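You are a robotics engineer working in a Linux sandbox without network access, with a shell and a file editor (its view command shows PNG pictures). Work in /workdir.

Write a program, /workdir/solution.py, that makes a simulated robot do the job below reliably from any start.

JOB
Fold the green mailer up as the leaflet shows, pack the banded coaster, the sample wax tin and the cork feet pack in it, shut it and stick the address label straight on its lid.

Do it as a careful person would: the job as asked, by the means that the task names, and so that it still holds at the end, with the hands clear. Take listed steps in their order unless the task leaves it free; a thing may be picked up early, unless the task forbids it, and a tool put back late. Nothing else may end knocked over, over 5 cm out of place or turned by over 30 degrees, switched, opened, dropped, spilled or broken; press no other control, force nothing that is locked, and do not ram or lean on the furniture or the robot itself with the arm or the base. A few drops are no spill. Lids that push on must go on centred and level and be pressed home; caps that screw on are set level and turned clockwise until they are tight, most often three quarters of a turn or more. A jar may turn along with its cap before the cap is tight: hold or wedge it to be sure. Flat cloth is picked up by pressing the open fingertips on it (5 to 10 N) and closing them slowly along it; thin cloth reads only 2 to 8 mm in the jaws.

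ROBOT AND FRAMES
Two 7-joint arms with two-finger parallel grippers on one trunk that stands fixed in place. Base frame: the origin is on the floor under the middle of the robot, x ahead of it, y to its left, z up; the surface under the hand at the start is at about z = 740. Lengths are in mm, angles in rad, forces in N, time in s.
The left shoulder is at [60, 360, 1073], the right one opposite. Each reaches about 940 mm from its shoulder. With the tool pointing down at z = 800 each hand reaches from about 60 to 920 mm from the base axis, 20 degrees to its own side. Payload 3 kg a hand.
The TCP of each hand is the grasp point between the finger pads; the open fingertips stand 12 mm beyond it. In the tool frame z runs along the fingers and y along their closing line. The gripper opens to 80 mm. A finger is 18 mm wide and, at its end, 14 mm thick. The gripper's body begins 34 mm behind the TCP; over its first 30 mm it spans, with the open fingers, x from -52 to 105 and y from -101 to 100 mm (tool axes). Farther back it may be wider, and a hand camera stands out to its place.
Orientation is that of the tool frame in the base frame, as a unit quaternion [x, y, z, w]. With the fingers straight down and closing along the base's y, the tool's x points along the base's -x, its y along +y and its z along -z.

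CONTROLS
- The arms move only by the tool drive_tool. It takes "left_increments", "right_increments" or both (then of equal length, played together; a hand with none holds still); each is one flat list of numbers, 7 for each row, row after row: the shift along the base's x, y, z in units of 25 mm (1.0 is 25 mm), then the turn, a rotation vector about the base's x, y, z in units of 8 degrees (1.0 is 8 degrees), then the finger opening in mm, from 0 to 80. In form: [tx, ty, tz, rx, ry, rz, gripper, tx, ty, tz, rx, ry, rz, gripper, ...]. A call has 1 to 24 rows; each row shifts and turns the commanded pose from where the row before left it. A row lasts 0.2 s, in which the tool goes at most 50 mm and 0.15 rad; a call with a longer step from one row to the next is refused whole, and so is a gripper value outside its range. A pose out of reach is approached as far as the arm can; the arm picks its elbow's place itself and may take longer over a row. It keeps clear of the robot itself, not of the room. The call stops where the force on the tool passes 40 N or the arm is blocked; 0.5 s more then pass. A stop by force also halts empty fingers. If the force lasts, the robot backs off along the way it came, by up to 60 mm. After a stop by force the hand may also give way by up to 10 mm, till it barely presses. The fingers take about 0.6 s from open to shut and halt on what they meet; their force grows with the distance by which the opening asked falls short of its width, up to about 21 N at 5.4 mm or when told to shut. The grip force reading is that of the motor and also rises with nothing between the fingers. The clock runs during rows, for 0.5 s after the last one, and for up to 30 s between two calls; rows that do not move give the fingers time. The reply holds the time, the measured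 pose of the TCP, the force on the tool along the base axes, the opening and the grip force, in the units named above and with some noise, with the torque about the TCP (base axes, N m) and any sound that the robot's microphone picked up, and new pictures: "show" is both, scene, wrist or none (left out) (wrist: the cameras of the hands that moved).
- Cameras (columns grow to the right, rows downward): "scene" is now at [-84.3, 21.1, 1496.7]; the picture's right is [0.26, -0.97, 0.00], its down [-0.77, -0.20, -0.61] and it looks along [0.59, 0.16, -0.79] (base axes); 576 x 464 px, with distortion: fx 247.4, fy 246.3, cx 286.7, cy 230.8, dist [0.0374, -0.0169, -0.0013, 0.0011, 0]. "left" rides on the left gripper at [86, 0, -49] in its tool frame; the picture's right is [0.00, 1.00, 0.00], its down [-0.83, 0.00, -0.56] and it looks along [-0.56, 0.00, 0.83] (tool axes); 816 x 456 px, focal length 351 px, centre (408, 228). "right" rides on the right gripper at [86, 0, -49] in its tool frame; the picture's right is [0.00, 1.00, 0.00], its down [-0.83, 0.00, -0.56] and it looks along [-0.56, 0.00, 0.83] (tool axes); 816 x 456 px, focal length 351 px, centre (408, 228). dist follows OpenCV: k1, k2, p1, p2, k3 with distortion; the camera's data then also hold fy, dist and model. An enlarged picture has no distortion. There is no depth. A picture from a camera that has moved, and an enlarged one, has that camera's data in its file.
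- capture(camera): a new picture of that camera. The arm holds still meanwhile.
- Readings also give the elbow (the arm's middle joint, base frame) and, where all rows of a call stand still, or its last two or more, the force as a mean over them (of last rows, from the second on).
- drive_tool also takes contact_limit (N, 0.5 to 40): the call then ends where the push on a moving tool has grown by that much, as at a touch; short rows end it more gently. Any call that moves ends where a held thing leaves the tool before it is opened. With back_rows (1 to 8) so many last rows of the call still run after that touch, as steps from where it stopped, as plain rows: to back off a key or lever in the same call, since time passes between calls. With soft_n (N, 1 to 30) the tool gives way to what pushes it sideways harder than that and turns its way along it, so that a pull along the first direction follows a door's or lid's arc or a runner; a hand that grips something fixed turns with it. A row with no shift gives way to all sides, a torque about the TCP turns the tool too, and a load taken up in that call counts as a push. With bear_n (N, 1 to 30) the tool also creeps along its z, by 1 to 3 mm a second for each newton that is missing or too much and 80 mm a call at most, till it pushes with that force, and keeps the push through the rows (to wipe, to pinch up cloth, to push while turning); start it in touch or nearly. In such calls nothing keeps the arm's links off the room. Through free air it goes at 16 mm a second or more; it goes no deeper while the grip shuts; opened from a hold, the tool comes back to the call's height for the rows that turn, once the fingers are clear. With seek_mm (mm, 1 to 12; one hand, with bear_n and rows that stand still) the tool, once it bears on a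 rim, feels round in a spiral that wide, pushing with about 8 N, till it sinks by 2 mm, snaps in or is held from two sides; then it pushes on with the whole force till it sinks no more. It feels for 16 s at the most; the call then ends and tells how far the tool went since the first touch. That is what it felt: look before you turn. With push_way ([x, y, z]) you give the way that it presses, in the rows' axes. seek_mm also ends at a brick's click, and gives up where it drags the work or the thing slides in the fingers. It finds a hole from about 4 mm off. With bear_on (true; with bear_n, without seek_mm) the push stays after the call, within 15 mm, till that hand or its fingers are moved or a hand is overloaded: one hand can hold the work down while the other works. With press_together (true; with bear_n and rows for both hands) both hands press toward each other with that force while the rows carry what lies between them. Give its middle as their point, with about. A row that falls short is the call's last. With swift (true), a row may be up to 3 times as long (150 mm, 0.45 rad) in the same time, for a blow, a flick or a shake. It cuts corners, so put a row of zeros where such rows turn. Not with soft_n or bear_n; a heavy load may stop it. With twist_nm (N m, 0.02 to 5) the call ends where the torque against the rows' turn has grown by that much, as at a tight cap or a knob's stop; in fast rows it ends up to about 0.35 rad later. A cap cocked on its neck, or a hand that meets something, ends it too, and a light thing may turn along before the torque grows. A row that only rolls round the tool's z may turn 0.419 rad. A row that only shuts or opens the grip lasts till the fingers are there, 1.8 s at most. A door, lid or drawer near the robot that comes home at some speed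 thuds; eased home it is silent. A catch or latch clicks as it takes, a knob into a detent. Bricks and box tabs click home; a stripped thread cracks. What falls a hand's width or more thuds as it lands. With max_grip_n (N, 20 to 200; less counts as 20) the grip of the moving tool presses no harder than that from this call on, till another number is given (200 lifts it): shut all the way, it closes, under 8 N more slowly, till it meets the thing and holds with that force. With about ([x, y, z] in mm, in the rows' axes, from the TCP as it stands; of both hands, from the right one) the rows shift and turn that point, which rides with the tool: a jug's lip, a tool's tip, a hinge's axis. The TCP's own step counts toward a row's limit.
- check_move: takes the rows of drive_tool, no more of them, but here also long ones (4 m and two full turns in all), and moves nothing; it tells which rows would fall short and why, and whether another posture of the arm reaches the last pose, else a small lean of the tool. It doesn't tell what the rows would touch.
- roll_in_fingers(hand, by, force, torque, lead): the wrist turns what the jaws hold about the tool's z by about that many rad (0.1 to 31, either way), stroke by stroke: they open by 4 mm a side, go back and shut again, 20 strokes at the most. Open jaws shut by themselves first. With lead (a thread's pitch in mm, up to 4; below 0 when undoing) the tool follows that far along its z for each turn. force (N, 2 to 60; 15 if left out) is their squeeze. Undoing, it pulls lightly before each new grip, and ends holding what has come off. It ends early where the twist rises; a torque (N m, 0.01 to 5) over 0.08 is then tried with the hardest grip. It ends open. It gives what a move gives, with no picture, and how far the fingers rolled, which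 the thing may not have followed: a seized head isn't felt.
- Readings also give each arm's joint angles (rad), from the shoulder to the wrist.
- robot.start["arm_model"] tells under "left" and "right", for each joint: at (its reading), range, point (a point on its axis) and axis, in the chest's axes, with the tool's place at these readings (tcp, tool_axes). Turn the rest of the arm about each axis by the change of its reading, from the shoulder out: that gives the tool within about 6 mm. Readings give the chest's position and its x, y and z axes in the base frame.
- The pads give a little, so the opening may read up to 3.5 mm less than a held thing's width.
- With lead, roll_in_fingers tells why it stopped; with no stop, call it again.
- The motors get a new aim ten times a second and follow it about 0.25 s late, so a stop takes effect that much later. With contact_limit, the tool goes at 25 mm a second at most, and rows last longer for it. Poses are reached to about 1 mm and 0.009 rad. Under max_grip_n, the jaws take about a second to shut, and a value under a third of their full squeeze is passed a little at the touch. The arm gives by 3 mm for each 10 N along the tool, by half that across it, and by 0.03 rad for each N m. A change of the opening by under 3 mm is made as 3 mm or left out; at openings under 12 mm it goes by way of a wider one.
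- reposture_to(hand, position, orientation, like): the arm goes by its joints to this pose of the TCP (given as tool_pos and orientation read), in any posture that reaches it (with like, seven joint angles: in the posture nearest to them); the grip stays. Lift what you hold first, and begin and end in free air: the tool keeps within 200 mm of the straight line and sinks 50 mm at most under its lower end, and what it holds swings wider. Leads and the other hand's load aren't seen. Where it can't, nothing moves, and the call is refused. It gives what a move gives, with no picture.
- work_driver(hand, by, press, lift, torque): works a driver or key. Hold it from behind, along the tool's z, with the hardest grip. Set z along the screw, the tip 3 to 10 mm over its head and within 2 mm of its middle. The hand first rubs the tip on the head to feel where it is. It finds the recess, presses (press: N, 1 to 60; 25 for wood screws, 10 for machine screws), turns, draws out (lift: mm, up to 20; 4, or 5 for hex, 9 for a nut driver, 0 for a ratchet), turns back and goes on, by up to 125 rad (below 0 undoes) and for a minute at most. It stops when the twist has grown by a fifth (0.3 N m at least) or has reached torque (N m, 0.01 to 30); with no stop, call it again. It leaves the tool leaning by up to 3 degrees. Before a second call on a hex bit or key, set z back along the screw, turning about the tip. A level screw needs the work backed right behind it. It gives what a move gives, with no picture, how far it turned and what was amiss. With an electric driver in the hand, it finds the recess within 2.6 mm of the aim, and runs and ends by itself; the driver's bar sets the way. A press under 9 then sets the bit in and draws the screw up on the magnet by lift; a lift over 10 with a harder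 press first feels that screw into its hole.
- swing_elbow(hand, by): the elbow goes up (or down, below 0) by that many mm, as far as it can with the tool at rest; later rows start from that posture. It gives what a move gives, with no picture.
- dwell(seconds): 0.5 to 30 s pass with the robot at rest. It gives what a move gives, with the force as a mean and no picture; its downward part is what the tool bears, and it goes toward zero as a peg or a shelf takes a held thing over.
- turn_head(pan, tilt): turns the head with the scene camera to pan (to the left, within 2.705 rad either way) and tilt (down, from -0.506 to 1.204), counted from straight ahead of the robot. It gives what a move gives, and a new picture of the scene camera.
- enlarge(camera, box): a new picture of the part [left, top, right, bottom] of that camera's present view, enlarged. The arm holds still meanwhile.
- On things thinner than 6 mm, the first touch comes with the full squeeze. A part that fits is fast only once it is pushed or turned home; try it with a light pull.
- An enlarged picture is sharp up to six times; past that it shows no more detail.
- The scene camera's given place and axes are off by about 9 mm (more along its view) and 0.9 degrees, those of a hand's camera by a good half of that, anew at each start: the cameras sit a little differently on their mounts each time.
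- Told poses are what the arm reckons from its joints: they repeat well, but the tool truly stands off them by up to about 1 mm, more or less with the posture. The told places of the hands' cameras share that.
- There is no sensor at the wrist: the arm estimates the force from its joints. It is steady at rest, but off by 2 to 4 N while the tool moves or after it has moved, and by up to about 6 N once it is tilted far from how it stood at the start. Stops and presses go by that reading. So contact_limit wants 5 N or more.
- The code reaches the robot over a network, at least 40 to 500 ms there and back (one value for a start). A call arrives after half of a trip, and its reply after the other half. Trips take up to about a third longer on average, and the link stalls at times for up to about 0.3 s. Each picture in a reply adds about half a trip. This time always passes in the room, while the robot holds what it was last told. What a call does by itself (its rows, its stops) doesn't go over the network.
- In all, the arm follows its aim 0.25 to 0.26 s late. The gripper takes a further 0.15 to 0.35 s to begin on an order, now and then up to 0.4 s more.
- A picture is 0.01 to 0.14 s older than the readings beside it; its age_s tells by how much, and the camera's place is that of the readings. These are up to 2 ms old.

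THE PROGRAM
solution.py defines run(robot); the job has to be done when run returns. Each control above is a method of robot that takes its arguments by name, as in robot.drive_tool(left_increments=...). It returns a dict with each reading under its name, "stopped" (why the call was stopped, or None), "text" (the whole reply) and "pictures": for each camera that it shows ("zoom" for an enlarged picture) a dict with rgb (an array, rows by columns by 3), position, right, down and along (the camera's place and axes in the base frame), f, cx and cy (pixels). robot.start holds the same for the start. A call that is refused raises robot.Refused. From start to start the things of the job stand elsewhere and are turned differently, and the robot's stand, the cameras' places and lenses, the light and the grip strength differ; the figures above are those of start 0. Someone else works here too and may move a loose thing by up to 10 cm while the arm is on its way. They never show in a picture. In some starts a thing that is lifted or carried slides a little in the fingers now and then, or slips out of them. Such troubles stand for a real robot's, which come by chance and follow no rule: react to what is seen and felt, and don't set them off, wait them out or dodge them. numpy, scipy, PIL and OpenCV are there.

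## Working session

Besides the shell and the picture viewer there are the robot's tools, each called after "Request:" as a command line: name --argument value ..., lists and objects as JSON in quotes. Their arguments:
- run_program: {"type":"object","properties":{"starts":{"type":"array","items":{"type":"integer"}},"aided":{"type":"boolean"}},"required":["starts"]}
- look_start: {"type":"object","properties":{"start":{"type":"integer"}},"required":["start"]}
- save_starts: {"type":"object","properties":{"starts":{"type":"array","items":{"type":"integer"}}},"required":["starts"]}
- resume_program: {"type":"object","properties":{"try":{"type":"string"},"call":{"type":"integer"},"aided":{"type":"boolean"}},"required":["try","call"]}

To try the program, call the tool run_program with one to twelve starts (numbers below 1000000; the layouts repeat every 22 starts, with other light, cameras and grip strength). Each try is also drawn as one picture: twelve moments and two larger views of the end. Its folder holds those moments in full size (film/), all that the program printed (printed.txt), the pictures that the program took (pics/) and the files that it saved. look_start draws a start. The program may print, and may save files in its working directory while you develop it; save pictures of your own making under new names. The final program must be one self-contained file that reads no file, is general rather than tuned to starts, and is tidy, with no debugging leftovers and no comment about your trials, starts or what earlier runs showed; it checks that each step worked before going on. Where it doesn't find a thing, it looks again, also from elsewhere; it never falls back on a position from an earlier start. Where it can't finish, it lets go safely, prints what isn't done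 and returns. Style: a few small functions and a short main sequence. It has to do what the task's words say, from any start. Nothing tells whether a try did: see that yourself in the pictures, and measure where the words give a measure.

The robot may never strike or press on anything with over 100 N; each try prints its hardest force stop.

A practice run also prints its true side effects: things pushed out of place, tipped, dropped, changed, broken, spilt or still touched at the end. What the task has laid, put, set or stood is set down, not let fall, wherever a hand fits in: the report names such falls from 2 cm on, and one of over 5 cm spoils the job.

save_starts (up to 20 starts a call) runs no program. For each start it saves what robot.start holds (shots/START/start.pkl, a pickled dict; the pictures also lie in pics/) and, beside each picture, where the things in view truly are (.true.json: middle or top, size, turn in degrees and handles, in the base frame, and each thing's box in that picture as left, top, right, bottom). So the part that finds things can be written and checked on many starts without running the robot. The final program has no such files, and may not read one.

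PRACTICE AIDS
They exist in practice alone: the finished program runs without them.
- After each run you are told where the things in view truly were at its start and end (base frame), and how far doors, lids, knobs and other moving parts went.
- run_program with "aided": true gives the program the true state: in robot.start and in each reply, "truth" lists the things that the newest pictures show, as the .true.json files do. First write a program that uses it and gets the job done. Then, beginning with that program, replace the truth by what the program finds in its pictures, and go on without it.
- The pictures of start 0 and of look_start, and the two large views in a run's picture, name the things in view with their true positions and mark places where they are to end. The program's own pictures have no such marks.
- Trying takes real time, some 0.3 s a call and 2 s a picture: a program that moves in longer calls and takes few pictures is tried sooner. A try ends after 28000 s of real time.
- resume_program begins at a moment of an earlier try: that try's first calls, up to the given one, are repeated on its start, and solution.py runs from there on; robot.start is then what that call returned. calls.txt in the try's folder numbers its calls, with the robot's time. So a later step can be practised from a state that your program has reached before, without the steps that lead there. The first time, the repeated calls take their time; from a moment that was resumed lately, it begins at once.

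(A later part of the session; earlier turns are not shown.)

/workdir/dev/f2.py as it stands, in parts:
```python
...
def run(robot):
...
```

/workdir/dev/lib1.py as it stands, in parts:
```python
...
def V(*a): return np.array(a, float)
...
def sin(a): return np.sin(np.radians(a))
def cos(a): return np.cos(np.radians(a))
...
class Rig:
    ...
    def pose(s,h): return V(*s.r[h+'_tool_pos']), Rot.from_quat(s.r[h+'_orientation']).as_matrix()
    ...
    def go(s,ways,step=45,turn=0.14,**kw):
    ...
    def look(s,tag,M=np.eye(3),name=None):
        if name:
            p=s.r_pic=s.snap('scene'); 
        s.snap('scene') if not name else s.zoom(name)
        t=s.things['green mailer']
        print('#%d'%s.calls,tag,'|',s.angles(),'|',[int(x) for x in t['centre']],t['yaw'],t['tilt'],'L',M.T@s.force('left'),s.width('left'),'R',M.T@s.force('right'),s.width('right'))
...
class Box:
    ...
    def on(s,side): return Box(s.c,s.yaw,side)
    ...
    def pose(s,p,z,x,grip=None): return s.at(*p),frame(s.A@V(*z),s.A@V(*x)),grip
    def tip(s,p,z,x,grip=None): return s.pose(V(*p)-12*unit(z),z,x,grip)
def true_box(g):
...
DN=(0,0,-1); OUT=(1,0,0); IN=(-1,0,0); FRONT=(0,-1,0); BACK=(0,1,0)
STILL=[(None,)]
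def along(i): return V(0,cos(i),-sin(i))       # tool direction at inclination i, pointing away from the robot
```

```bash
cd /workdir; ls; ls dev; cat dev/lib1.py; cat dev/f2.py; cat dev/mk.sh dev/last.sh
```

```text
dev
pics
runs
shots
solution.py
start0
e1.py
e2.py
e3.py
e4.py
e5.py
e6.py
f1.py
f2.py
last.sh
lay.py
lib0.py
lib1.py
mk.sh
rect.py
sheet.py
import numpy as np, cv2, pickle, sys
from scipy.spatial.transform import Rotation as Rot
from PIL import Image
np.set_printoptions(precision=1, suppress=True, linewidth=200)
def V(*a): return np.array(a, float)
def unit(v): v=np.asarray(v,float); return v/np.linalg.norm(v)
def frame(z, x):
    z=unit(z); x=np.asarray(x,float); x=unit(x-z*(x@z)); return np.column_stack([x,np.cross(z,x),z])
def rot(axis, deg): return Rot.from_rotvec(unit(axis)*np.radians(deg)).as_matrix()
def sin(a): return np.sin(np.radians(a))
def cos(a): return np.cos(np.radians(a))
def lerp(a,b,t): return np.asarray(a,float)*(1-t)+np.asarray(b,float)*t
HANDS=('left','right'); HAND={1:'right',-1:'left'}
UP=V(0,0,1)
class Rig:
    def __init__(s, robot):
        sys.stdout=open('log.txt','w',buffering=1)
        s.robot=robot; s.r=robot.start; s.grip={h:float(np.clip(s.r[h+'_grip_width'],0,80)) for h in HANDS}
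        for h in HANDS:
            if s.grip[h]<5: s.grip[h]=0.
        s.n=0; s.things={}; s.cmd={h:s.pose(h) for h in HANDS}; s.calls=0
        s.note(s.r); s.calls=0
    def note(s,r):
        s.calls+=1
        if 'time' in r: s.r=r
        s.n+=1
        for x in r.get('truth') or []: s.things[x['name'].replace('green mailer ','')]=dict(x,t=s.n)
        return r
    def pose(s,h): return V(*s.r[h+'_tool_pos']), Rot.from_quat(s.r[h+'_orientation']).as_matrix()
    def force(s,h): return V(*s.r[h+'_contact_force'])
    def width(s,h): return s.r[h+'_grip_width']
    def rows(s,h,way,step,turn):
        p,R=s.cmd[h]; g=s.grip[h]; out=[]
        for w in way:
            q=p if w[0] is None else np.asarray(w[0],float); Q=R if len(w)<2 or w[1] is None else w[1]
            g=g if len(w)<3 or w[2] is None else w[2]
            rv=Rot.from_matrix(Q@R.T).as_rotvec()
            n=max(1,int(np.ceil(max(np.linalg.norm(q-p)/step,np.linalg.norm(rv)/turn))))
            out+=[[*((q-p)/n/25),*(np.degrees(rv)/n/8),g]]*n
            p,R=q,Q
        s.grip[h]=g; s.cmd[h]=(p,R)
        return out
    def go(s,ways,step=45,turn=0.14,**kw):
        rows={HAND.get(h,h):s.rows(HAND.get(h,h),w,step,turn) for h,w in ways.items() if w}
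        n=max(map(len,rows.values()))
        for h in rows: rows[h]+=[[0]*6+[s.grip[h]]]*(n-len(rows[h]))
        for i in range(0,n,24):
            a={h+'_increments':[float(x) for r in rows[h][i:i+24] for x in r] for h in rows}
            r=s.note(s.robot.drive_tool(**a,**kw))
            extra=[l for l in r['text'].split('\n') if not l.startswith(('time','left_','right_','chest','head','left joints','right joints','stops so','truth'))]
            if extra: print('NOTE',s.calls,extra)
            if r['stopped']:
                for h in rows: s.cmd[h]=s.pose(h)
                break
        for h in rows:
            e=s.pose(h)[0]-s.cmd[h][0]; a=np.degrees(Rot.from_matrix(s.pose(h)[1]@s.cmd[h][1].T).magnitude())
            if np.linalg.norm(e)>10 or a>4: print('SHORT',h,e,round(a),np.round(s.r[h+'_joint angles'],2))
            if np.linalg.norm(e)>16 or a>8: s.cmd[h]=s.pose(h)
        return r
    def snap(s,cam,name=None,box=None):
        r=s.note(s.robot.enlarge(camera=cam,box=box) if box else s.robot.capture(camera=cam))
        pic=r['pictures']['zoom' if box else cam]
        if name:
            Image.fromarray(pic['rgb']).save(name+'.png'); pickle.dump(pic,open(name+'.pkl','wb'))
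        return pic
    def angles(s):
        return ' '.join(''.join(w[0] for w in k.split()).upper()+'=%.0f'%v['now'] for k,v in sorted(s.things.items()) if 'now' in v and v['t']==s.n and abs(v['now'])>0.7)
    def look(s,tag,M=np.eye(3),name=None):
        if name:
            p=s.r_pic=s.snap('scene'); 
        s.snap('scene') if not name else s.zoom(name)
        t=s.things['green mailer']
        print('#%d'%s.calls,tag,'|',s.angles(),'|',[int(x) for x in t['centre']],t['yaw'],t['tilt'],'L',M.T@s.force('left'),s.width('left'),'R',M.T@s.force('right'),s.width('right'))
    def zoom(s,name,half=75):
        p=s.r_pic; d=V(*s.things['green mailer']['centre'])+V(0,0,70)-p['position']; z=d@p['along']
        x,y=p['cx']+p['f']*(d@p['right'])/z,p['cy']+p['f']*(d@p['down'])/z
        r=s.note(s.robot.enlarge(camera='scene',box=[int(x-half*1.24),int(y-half),int(x+half*1.24),int(y+half)]))
        s.shots=getattr(s,'shots',0)+1
        im=r['pictures']['zoom']['rgb'].copy(); cv2.putText(im,name,(5,22),0,0.7,(255,255,0),2)
        Image.fromarray(im).save('z%02d.png'%s.shots)
class Box:
    """frame on the table; side=-1 mirrors u"""
    def __init__(s,c,yaw,side=1): s.c=V(c[0],c[1],740); s.yaw=yaw; s.M=rot(UP,yaw); s.side=side; s.A=s.M@np.diag([side,1,1])
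    def on(s,side): return Box(s.c,s.yaw,side)
    def at(s,*p): return s.c+s.A@V(*p)
    def pose(s,p,z,x,grip=None): return s.at(*p),frame(s.A@V(*z),s.A@V(*x)),grip
    def tip(s,p,z,x,grip=None): return s.pose(V(*p)-12*unit(z),z,x,grip)
def true_box(g):
    t=g.things['green mailer']; n=t['t']
    A=[(0,0)]; B=[t['centre'][:2]]
    for k,a in {'left outer wall':(-103.2,0),'right outer wall':(103.2,0),'front wall':(0,-63.8),'back wall':(0,63.8)}.items():
        x=g.things.get(k)
        if x and x['t']==n: A.append(a); B.append(x['pivot'][:2])
    A=np.array(A,float); B=np.array(B,float); a=A-A.mean(0); b=B-B.mean(0); yaw=t['yaw']
    if len(A)>2: yaw=np.clip(np.degrees(np.arctan2((a[:,0]*b[:,1]-a[:,1]*b[:,0]).sum(),(a*b).sum())),yaw-0.5,yaw+0.5)
    return Box(B.mean(0)-rot(UP,yaw)[:2,:2]@A.mean(0),yaw)
DN=(0,0,-1); OUT=(1,0,0); IN=(-1,0,0); FRONT=(0,-1,0); BACK=(0,1,0)
STILL=[(None,)]
def along(i): return V(0,cos(i),-sin(i))       # tool direction at inclination i, pointing away from the robot
FH=V(0,-63.8,1.45); BH=V(0,63.8,1.45)
def run(robot):
    g=Rig(robot); b=true_box(g); S=1; H=-1; M=b.M
    g.go({H:[b.on(H).pose((300,0,270),DN,FRONT)]})
    U=30
    def edge(phi,press,incl=87,dz=0):
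        z=along(incl); n=V(0,sin(incl),cos(incl)); E=BH-(194-press)*along(phi)+V(U,0,dz)
        return b.pose(E-12*z+35*n,z,OUT,70)
    g.go({S:[edge(0,-6,dz=150)]}); g.go({S:[edge(0,-6,dz=20)]})
    h=b.on(H)
    g.go({H:[h.tip((200,60,230),DN,OUT),h.tip((20,98,100),DN,BACK),h.tip((20,98,15),DN,BACK)]}); g.go({H:[h.tip((20,98,4.5),DN,BACK)]},step=4)
    g.go({H:STILL*3},bear_n=18,bear_on=True); g.look('hold',M)
    def st(tag):
        g.look(tag,M); p,R=g.pose('right'); n=R[:,1]*np.sign(R[:,1]@M[:,1]); print('      tip',M.T@(p+12*R[:,2]-35*n-b.c),g.r['right_grasp_force'])
    g.go({S:[edge(0,-6,dz=0.8)]},step=4); st('over')
    g.go({S:STILL*3},bear_n=6,push_way=[0,0,-1]); st('down')
    g.go({S:[edge(0,3,dz=0.8)]},step=1.5,bear_n=6,push_way=[0,0,-1]); st('push')
    for a in (1.5,3,6,10,15,20,25,30,35,40,45,50):
        g.go({S:[edge(a,3+min(a,15)/10,dz=0.8)]},step=4); st(a)
    g.go({S:[edge(50,-15)]},step=4); st('rel')
    g.go({S:[edge(50,-50)]}); st('rel'); g.look('end',M,'end')
#!/bin/bash
# usage: mk.sh files...
cat "$@" > /workdir/solution.py
#!/bin/bash
d=$(ls -d /workdir/runs/* | tail -${1:-1} | head -1); echo $d; cat $d/log.txt
```

```bash
cd /workdir; cat dev/f1.py; cat dev/sheet.py; ls runs | tail -5; ls runs/023_start1; cat shots/1/pics/*scene*.true.json | head -c 6000
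```

```text
FH=V(0,-63.8,1.45); BH=V(0,63.8,1.45)
def wall_grip(b,u,incl,tilt=0,grip=0,lift=0):
    """hand on the front wall; base tilted up at the front (tilt>0) about the back hinge"""
    hinge=BH-127.6*along(tilt)+V(u,0,lift)
    return b.pose(hinge-50*along(incl),along(incl),OUT,grip)
def run(robot):
    g=Rig(robot); b=true_box(g); S=1; H=-1; M=b.M
    # slide
    g.go({H:[b.on(H).pose((300,0,270),DN,FRONT)]})
    g.go({S:[b.tip((0,0,60),DN,FRONT,80)]}); g.go({S:[b.tip((0,0,5),DN,FRONT)]},step=10)
    g.go({S:STILL*3},bear_n=8); g.look('pressed',M)
    g.go({S:[b.tip((15,-40,5),DN,FRONT)]},step=4,bear_n=8); g.look('slid',M)
    g.go({S:[b.tip((15,-40,60),DN,FRONT)]}); g.look('off',M); b=true_box(g)
    def scoop(phi,incl,d,gap=0):
        z=along(incl); n=V(0,sin(incl),cos(incl)); E=BH-194*along(phi)+V(75,0,-1.45)
        return b.pose(E+(d-12)*z+(20-gap)*n,z,OUT,40)
    p,R,_=scoop(0,45,-25,3)
    g.go({S:[(p+V(0,0,120),R,40)]}); g.go({S:[(p,R)]})
    h=b.on(H)
    g.go({H:[h.tip((200,60,230),DN,OUT),h.tip((50,98,100),DN,BACK),h.tip((50,98,15),DN,BACK)]}); g.go({H:[h.tip((50,98,4.5),DN,BACK)]},step=4)
    g.go({H:STILL*3},bear_n=15,bear_on=True); g.look('hold',M,'hold')
    g.go({S:[scoop(0,45,14,3)]},step=10); g.look('under',M)
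    for a in (5,10,20,30,40,49):
        g.go({S:[scoop(a,45+10*a/49,14+14*max(0,a-25)/24)]},step=10); g.look(a,M)
    g.go({S:[wall_grip(b,75,55,55,40)]},step=10); g.go({S:[(None,None,0)]}); g.look('grip',M,'grip')
    g.go({H:[h.tip((50,110,120),DN,BACK),h.tip((280,60,260),DN,OUT)]}); g.look('H off',M)
    for t,i in ((40,55),(25,60),(10,65),(0,70)):
        g.go({S:[wall_grip(b,75,i,t)]},step=12); g.look((t,i),M)
    for i in (90,115):
        g.go({S:[wall_grip(b,75,i)]},step=12); g.look(i,M,'over%d'%i)
    g.go({S:[wall_grip(b,75,90)]},step=12); g.look('back',M)
    g.go({S:[(None,None,50)]}); g.look('open',M,'open')
import sys,glob,numpy as np
from PIL import Image
d=sorted(glob.glob('/workdir/runs/*'))[-int(sys.argv[1]) if len(sys.argv)>1 else -1]
pat=sys.argv[2] if len(sys.argv)>2 else 'z*.png'
fs=sorted(glob.glob(d+'/'+pat)); n=len(fs); c=min(n,3 if n!=4 else 2) if n<=9 else 4
ims=[Image.open(f) for f in fs]; w=480 if c<4 else 400; h=int(w*max(i.height/i.width for i in ims))
S=Image.new('RGB',(c*w,h*((n+c-1)//c)))
for k,i in enumerate(ims): S.paste(i.resize((w,int(w*i.height/i.width)),Image.LANCZOS),(k%c*w,k//c*h))
S.save('/workdir/pics/sheet.png')
019_start1
020_start1
021_start1
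022_start1
023_start1
calls.txt
film
film.png
log.txt
pics
printed.txt
solution.py
z01.png
{"time_s": 0.0, "things": [{"name": "green mailer", "centre": [410.0, 85.0, 741.0], "size": [206.0, 128.0, 3.0], "yaw": -99.0, "tilt": 0, "foot_top_z": [740.0, 743.0], "box": [235, 218, 304, 260]}, {"name": "banded coaster", "centre": [322.0, 318.0, 791.0], "size": [95.0, 95.0, 12.0], "yaw": -90.0, "tilt": 90, "foot_top_z": [744.0, 839.0], "box": [183, 227, 199, 269]}, {"name": "green mailer inside", "top": [414.0, 84.0, 743.0], "size": [162.0, 101.0], "yaw": -99.0}, {"name": "sample wax tin", "centre": [341.0, 425.0, 748.0], "size": [44.0, 44.0, 16.0], "yaw": -175.0, "tilt": 0, "foot_top_z": [740.0, 756.0], "box": [156, 241, 173, 255]}, {"name": "cork feet pack", "centre": [503.0, 432.0, 748.0], "size": [70.0, 36.0, 16.0], "yaw": 126.0, "tilt": 0, "foot_top_z": [740.0, 756.0], "box": [165, 202, 189, 218]}, {"name": "address label", "centre": [426.0, -325.0, 815.0], "size": [76.0, 114.0, 0.0], "yaw": -77.0, "tilt": 0, "foot_top_z": [814.0, 816.0], "box": [381, 213, 419, 245]}, {"name": "green mailer left inner wall", "centre": [443.0, 292.0, 741.0], "handles": [[447.0, 317.0, 741.0]], "moves": "turns", "axis": [0.99, -0.16, 0.0], "pivot": [438.0, 260.0, 741.0], "now": 0.0, "shut_open": [90.0, 0.0], "box": [197, 212, 227, 243]}, {"name": "green mailer left wall top", "centre": [437.0, 257.0, 741.0], "moves": "turns", "axis": [0.99, -0.16, 0.0], "pivot": [437.0, 253.0, 741.0], "now": 0.0, "shut_open": [90.0, 0.0], "box": [215, 214, 229, 243]}, {"name": "coaster stand", "centre": [322.0, 318.0, 748.0], "size": [60.0, 80.0, 16.0], "yaw": -80.0, "tilt": 0, "foot_top_z": [740.0, 756.0], "box": [184, 243, 206, 268]}, {"name": "green mailer tuck flap", "centre": [693.0, 40.0, 741.0], "handles":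 [[714.0, 37.0, 741.0]], "moves": "turns", "axis": [-0.16, -0.99, 0.0], "pivot": [663.0, 45.0, 741.0], "now": -0.0, "shut_open": [90.0, 0.0], "box": [265, 172, 310, 189]}, {"name": "green mailer right lid wing", "centre": [584.0, -61.0, 741.0], "handles": [[593.0, -88.0, 741.0]], "moves": "turns", "axis": [-0.99, 0.16, 0.0], "pivot": [585.0, -36.0, 741.0], "now": 0.0, "shut_open": [90.0, 0.0], "box": [305, 190, 324, 214]}, {"name": "green mailer left outer wall", "centre": [432.0, 220.0, 741.0], "moves": "turns", "axis": [0.99, -0.16, 0.0], "pivot": [426.0, 187.0, 741.0], "now": 0.0, "shut_open": [90.0, 0.0], "box": [215, 214, 247, 248]}, {"name": "green mailer lid", "centre": [601.0, 55.0, 741.0], "moves": "turns", "axis": [-0.16, -0.99, 0.0], "pivot": [540.0, 64.0, 741.0], "now": -0.0, "shut_open": [90.0, 0.0], "box": [256, 181, 310, 214]}, {"name": "green mailer left front ear", "centre": [335.0, 227.0, 741.0], "handles": [[343.0, 249.0, 741.0]], "moves": "turns", "axis": [0.99, -0.16, 0.0], "pivot": [329.0, 199.0, 741.0], "now": -0.0, "shut_open": [90.0, 0.0], "box": [214, 245, 236, 265]}, {"name": "green mailer left back ear", "centre": [525.0, 197.0, 741.0], "handles": [[525.0, 221.0, 741.0]], "moves": "turns", "axis": [0.99, -0.16, 0.0], "pivot": [523.0, 168.0, 741.0], "now": 0.0, "shut_open": [90.0, 0.0], "box": [233, 204, 253, 218]}, {"name": "mailer leaflet", "centre": [650.0, -335.0, 873.0], "size": [420.0, 193.0, 265.0], "yaw": -94.0, "tilt": 0, "foot_top_z": [740.0, 1005.0], "box": [329, 116, 470, 219]}]}
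```

View /workdir/pics/leaf.png

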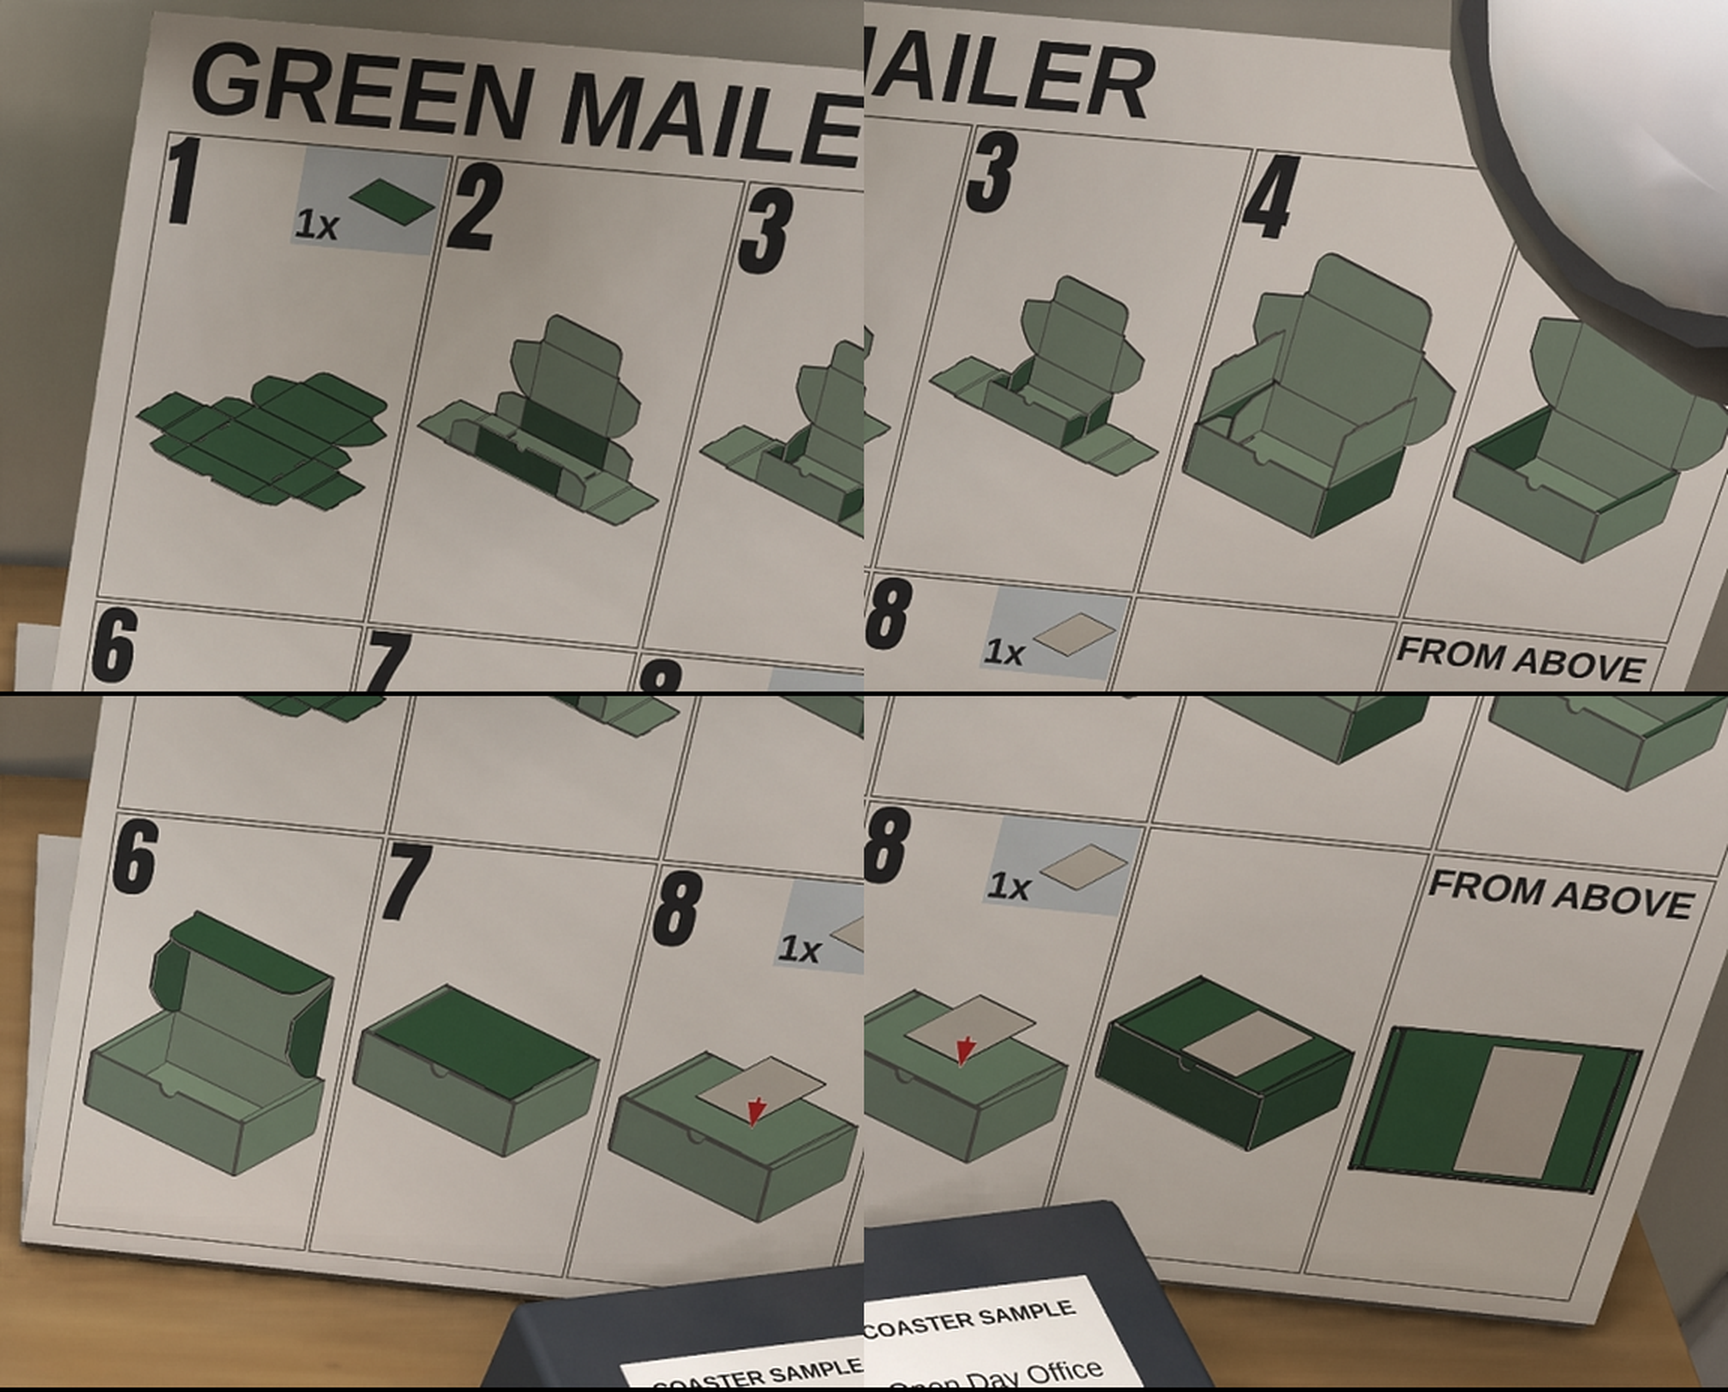

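View /workdir/pics/lay.png

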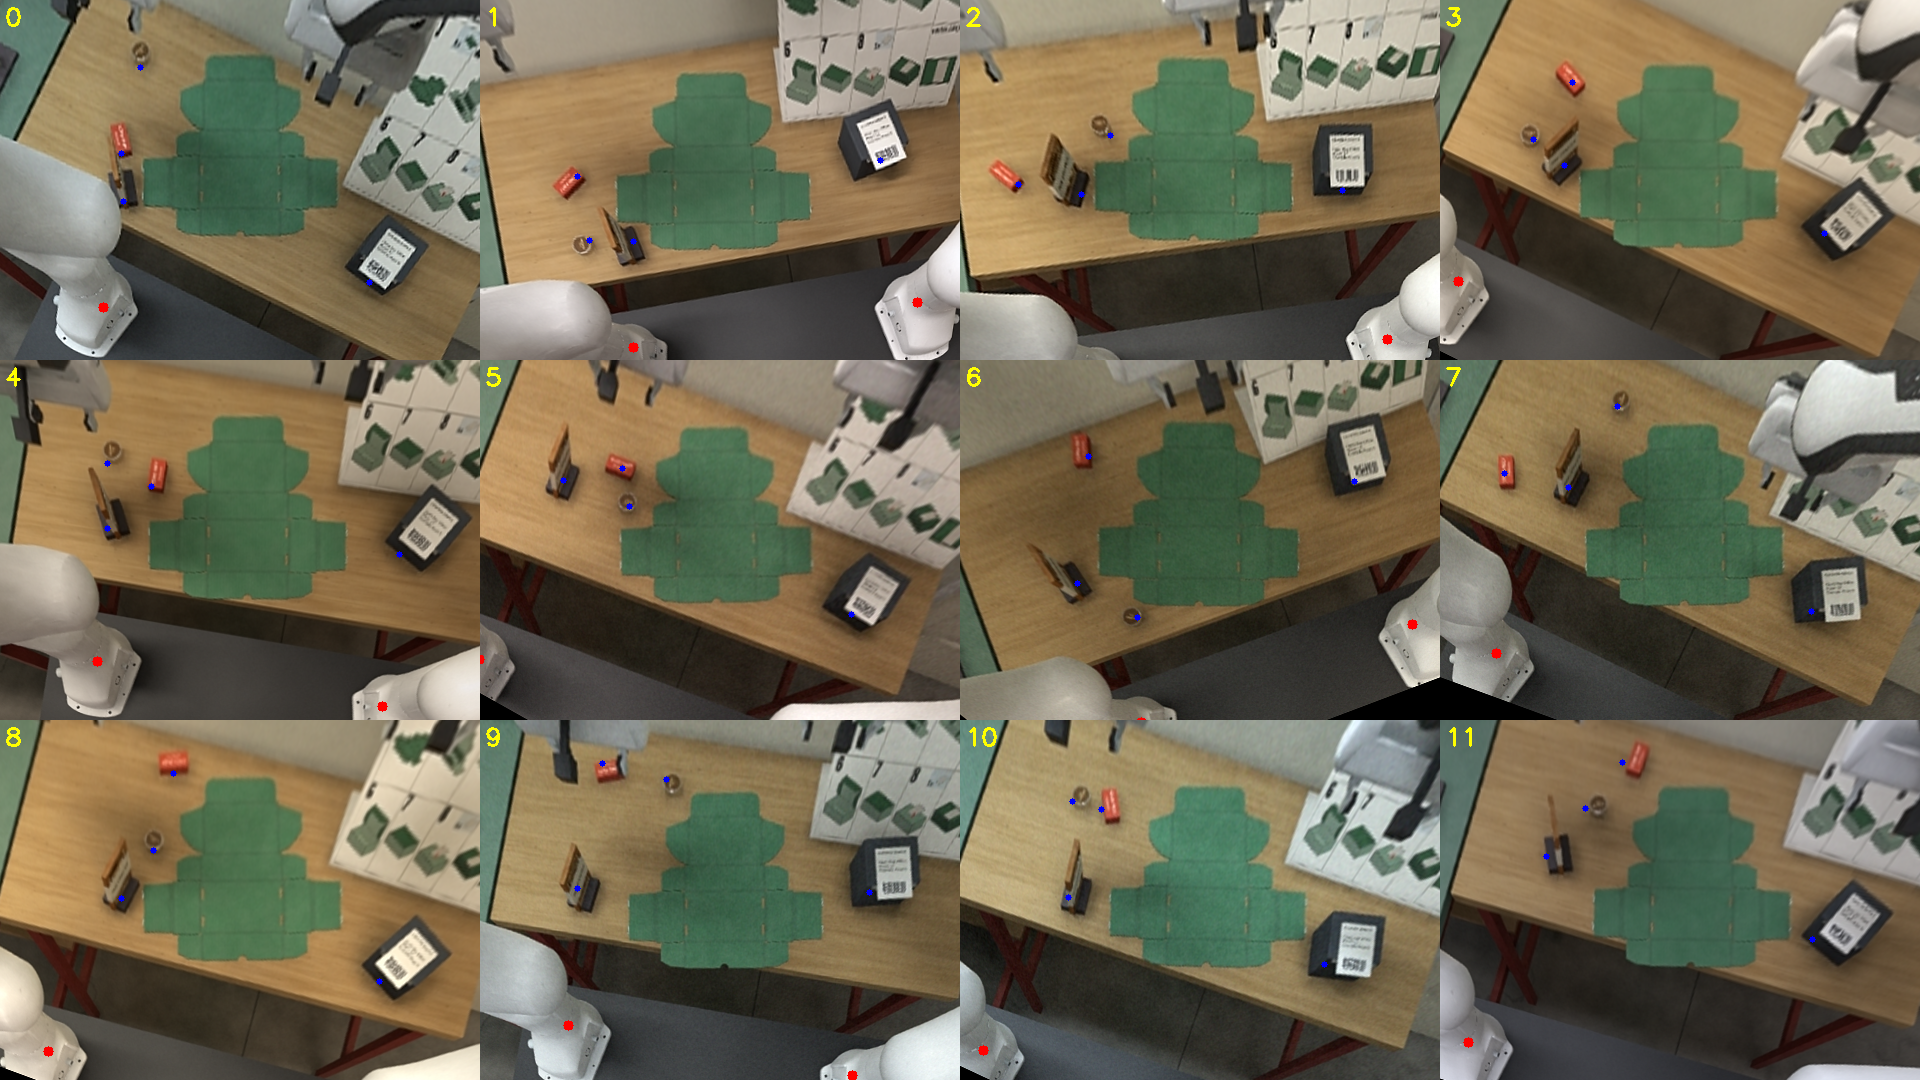

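View /workdir/runs/023_start1/film.png

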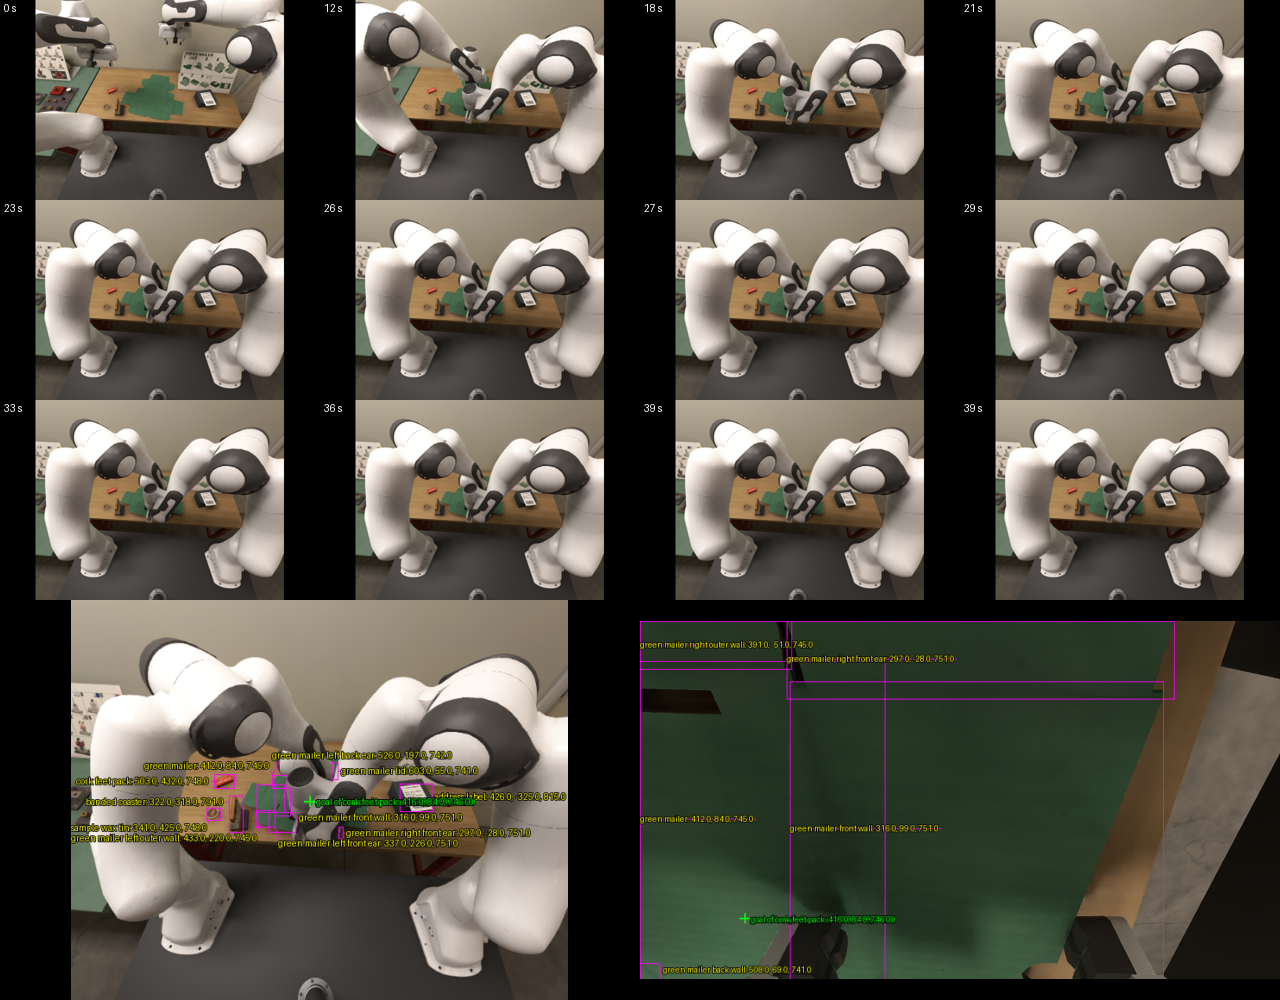

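```bash
cd /workdir; cat runs/023_start1/log.txt | cut -c1-260 | head -40; python -c "
import pickle
s=pickle.load(open('shots/1/start.pkl','rb'))
print(s.keys()); print(s['arm_model'])"
```

```text
#8 hold |  | [410, 85, 742] -99.0 0 L [-3.5 -6.7 19.6] 80.0 R [-1.2 -0.9  3.1] 70.0
#10 over |  | [410, 85, 742] -99.0 0 L [-3.3 -5.9 17.4] 80.0 R [-0.2  0.4  3.2] 70.0
      tip [  29.9 -137.6    2.6] 0.1
#12 down |  | [410, 85, 742] -99.0 0 L [-3.3 -5.7 16.9] 80.0 R [0.4 0.5 5.2] 70.0
      tip [  30.  -136.9    0.9] 0.0
#14 push |  | [411, 85, 742] -99.0 0 L [-0.9 -4.8 18.1] 80.0 R [ 1.  -8.1  4.2] 70.7
      tip [  29.9 -129.8    1.1] 2.5
#16 1.5 | BW=1 | [411, 84, 742] -99.0 1 L [-2.  -2.6 17.8] 80.0 R [ 0.4 -6.5  0.8] 70.6
      tip [  30.6 -128.8    3.6] 2.7
#18 3 | BW=2 | [412, 84, 744] -99.0 2 L [-1.2 -1.9 17.7] 80.0 R [ 3.2 -4.9 -0.1] 70.6
      tip [  30.9 -128.6    8.4] 2.2
NOTE 19 ['right hand out of reach, approached as far as the arm can: row 3 (row 3: the arm would meet the other arm; short by 3.0 mm and 0.0 rad)']
SHORT right [-2.5 -0.1 -9.8] 0 [ 0.9  0.5  0.1  2.4 -0.3  0.3 -0.1]
#20 6 | BW=3 | [412, 84, 745] -99.0 3 L [-1.4 -1.5 17.3] 80.0 R [ 1.3 -4.5  1.4] 70.5
      tip [  30.7 -128.1   12.5] 1.6
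NOTE 21 ['right hand out of reach, approached as far as the arm can: row 1 (row 1: the arm would meet the other arm; short by 3.0 mm and 0.0 rad)']
SHORT right [ -4.7   0.3 -22.8] 0 [ 0.9  0.5  0.1  2.4 -0.3  0.3 -0.1]
#22 10 | BW=3 | [412, 84, 745] -99.0 3 L [-1.5 -1.6 17.3] 80.0 R [ 1.2 -4.5  1.4] 70.5
      tip [  30.7 -128.1   12.6] 2.1
NOTE 23 ['right hand out of reach, approached as far as the arm can: row 1 (row 1: the arm would meet the other arm; short by 4.0 mm and 0.0 rad)']
SHORT right [ -8.8   0.9 -38.8] 0 [ 0.9  0.5  0.1  2.4 -0.3  0.3 -0.1]
#24 15 | BW=3 | [412, 84, 745] -99.0 3 L [-1.6 -1.7 17.4] 80.0 R [ 1.1 -4.6  1.3] 70.5
      tip [  30.7 -128.1   12.6] 2.0
NOTE 25 ['right hand out of reach, approached as far as the arm can: row 1 (row 1: the arm would meet the other arm; short by 4.0 mm and 0.0 rad)']
SHORT right [-13.7   1.7 -54.6] 0 [ 0.9  0.5  0.1  2.4 -0.3  0.3 -0.1]
#26 20 | BW=3 | [412, 84, 745] -99.0 3 L [-1.5 -1.6 17.3] 80.0 R [ 1.1 -4.6  1.3] 70.5
      tip [  30.7 -128.1   12.6] 2.4
NOTE 27 ['right hand out of reach, approached as far as the arm can: row 1 (row 1: the arm would meet the other arm; short by 4.0 mm and 0.0 rad)']
SHORT right [-19.9   2.7 -69.9] 0 [ 0.9  0.5  0.1  2.4 -0.3  0.3 -0.1]
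#28 25 | BW=3 | [412, 84, 745] -99.0 3 L [-1.5 -1.6 17. ] 80.0 R [ 1.1 -4.6  1.3] 70.5
      tip [  30.7 -128.1   12.6] 2.5
NOTE 29 ['right hand out of reach, approached as far as the arm can: row 1 (row 1: the arm would meet the other arm; short by 4.0 mm and 0.0 rad)']
SHORT right [-27.5   3.9 -84.5] 0 [ 0.9  0.5  0.1  2.4 -0.3  0.3 -0.1]
#30 30 | BW=3 | [412, 84, 745] -99.0 3 L [-1.6 -1.4 17.3] 80.0 R [ 1.1 -4.6  1.3] 70.5
      tip [  30.7 -128.1   12.6] 2.6
NOTE 31 ['right hand out of reach, approached as far as the arm can: row 1 (row 1: the arm would meet the other arm; short by 4.0 mm and 0.0 rad)']
NOTE 32 ['right hand out of reach, approached as far as the arm can: row 1 (row 1: the arm would meet the other arm; short by 4.0 mm and 0.0 rad)']
SHORT right [-36.2   5.3 -98.5] 0 [ 0.9  0.5  0.1  2.4 -0.3  0.3 -0.1]
#33 35 | BW=3 | [412, 84, 745] -99.0 3 L [-1.6 -1.5 17.4] 80.0 R [ 1.1 -4.5  1.3] 70.5
      tip [  30.7 -128.1   12.6] 2.1
dict_keys(['stopped', 'text', 'time', 'left_tool_pos', 'left_orientation', 'left_contact_force', 'left_moment', 'left_grip_width', 'left_grasp_force', 'left_joint angles', 'left_elbow', 'right_tool_pos', 'right_orientation', 'right_contact_force', 'right_moment', 'right_grip_width', 'right_grasp_force', 'right_joint angles', 'right_elbow', 'chest position', 'chest axes', 'head pan, tilt', 'pictures', 'arm_model'])
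{'left': {'at': [0.02251, -0.51714, -0.01833, 2.57995, -0.01012, 1.07896, 0.01187], 'range': [[-2.86234, 2.86234], [-1.72788, 1.72788], [-2.86234, 2.86234], [0.10472, 3.03687], [-2.86234, 2.86234], [-0.57596, 3.12414], [-3.64774, 2.07694]], 'point': [[60.0, 360.0, 0.0], [60.0, 360.0, 0.0], [-96.2, 363.5, 274.7], [-24.5, 363.4, 315.5], [352.9, 359.9, 206.8], [352.9, 359.9, 206.8], [440.9, 358.9, 99.7]], 'axis': [[0.0, 0.0, -1.0], [0.0225, 0.9997, 0.0], [0.4942, -0.0111, -0.8693], [0.0066, 0.9999, -0.009], [-0.8813, 0.0101, 0.4724], [0.0113, 0.9999, -0.0001], [0.0001, 0.0001, 1.0]], 'slides': [False, False, False, False, False, False, False], 'tcp': [440.9, 358.9, -0.3], 'tool_axes': [[-1.0, -0.0005, 0.0001], [-0.0005, 1.0, -0.0001], [-0.0001, -0.0001, -1.0]]}, 'right': {'at': [0.40823, 0.44733, 0.08133, 1.41564, -0.03665, 1.28002, 0.49236], 'range': [[-2.86234, 2.86234], [-1.72788, 1.72788], [-2.86234, 2.86234], [0.10472, 3.03687], [-2.86234, 2.86234], [-0.57596, 3.12414], [-3.64774, 2.07694]], 'point': [[60.0, -360.0, 0.0], [60.0, -360.0, 0.0], [185.4, -305.7, 284.9], [250.8, -270.1, 249.3], [597.3, -87.8, 218.3], [597.3, -87.8, 218.3], [674.9, -46.2, 111.3]], 'axis': [[0.0, 0.0, 1.0], [-0.3971, 0.9178, 0.0], [0.397, 0.1717, 0.9016], [-0.4629, 0.8857, 0.0351], [0.8444, 0.4527, -0.2866], [-0.4725, 0.8813, 0.0], [0.0, 0.0, -1.0]], 'slides': [False, False, False, False, False, False, False], 'tcp': [674.9, -46.2, 11.3], 'tool_axes': [[-1.0, 0.0002, 0.0], [0.0002, 1.0, 0.0], [0.0, 0.0, -1.0]]}}
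```

```bash
cd /workdir; python - <<'E'
s=open('dev/lib1.py').read()
s=s.replace("if extra: print('NOTE',s.calls,extra)","if extra: print('NOTE',s.calls,[e[:150] for e in extra])\n            if any('out of reach' in e for e in extra):\n                print('JOINTS',s.r['left_joint angles'],s.r['right_joint angles'])\n                if s.strict: raise SystemExit")
s=s.replace("class Rig:\n","class Rig:\n    strict=True\n")
s=s.replace("raise SystemExit","raise Abort")
s=s.replace("class Rig:","class Abort(Exception): pass\ndef run(robot):\n    g=Rig(robot)\n    try: main(g)\n    except Abort: g.look('ABORT',name='abort')\nclass Rig:")
open('dev/lib1.py','w').write(s)
E
cat > dev/f3.py <<'E'
FH=V(0,-63.8,1.45); BH=V(0,63.8,1.45)
def wall_grip(b,u,incl,tilt=0,grip=0,dv=0,dz=0):
    hinge=BH-127.6*along(tilt)+V(u,dv,dz)
    return b.pose(hinge-52*along(incl),along(incl),OUT,grip)
def main(g):
    b=true_box(g); S=1; H=-1; M=b.M; U=50
    g.go({H:[b.on(H).pose((300,0,270),DN,FRONT)]})
    def edge(phi,press,incl=87,dz=0):
        z=along(incl); n=V(0,sin(incl),cos(incl)); E=BH-(194-press)*along(phi)+V(U,0,dz)
        return b.pose(E-12*z+35*n,z,OUT,70)
    g.go({S:[edge(0,-6,dz=150)]}); g.go({S:[edge(0,-6,dz=20)]})
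    h=b.on(H); z=along(110)
    g.go({H:[h.tip((220,80,230),DN,OUT),h.tip((40,130,100),z,BACK),h.tip((40,108,20),z,BACK)]}); g.go({H:[h.tip((40,108,7.5),z,BACK)]},step=4)
    g.go({H:STILL*3},bear_n=20,bear_on=True,push_way=[0,0,-1]); g.look('hold',M)
    def st(tag,name=None):
        g.look(tag,M,name); print('      grasp',g.r['right_grasp_force'],M.T@V(*g.r['right_moment'])*1000)
    g.go({S:[edge(0,-6,dz=0.8)]},step=4)
    g.go({S:STILL*3},bear_n=6,push_way=[0,0,-1])
    g.go({S:[edge(0,3,dz=0.8)]},step=1.5,bear_n=6,push_way=[0,0,-1]); st('push')
    for a in (3,8,15,22,28,35):
        g.go({S:[edge(a,3+min(a,15)/10,87-17*a/35,dz=0.8)]},step=4); st(a)
    g.go({S:[wall_grip(b,U,68,62,70)]},step=5); st('in','in')
    g.go({S:[(None,None,0)]}); st('grip','grip')
    g.go({H:[h.tip((40,140,90),z,BACK),h.tip((280,100,260),DN,OUT)]}); st('H off','off')
E
dev/mk.sh dev/lib1.py dev/f3.py
```

```text
(no output)
```

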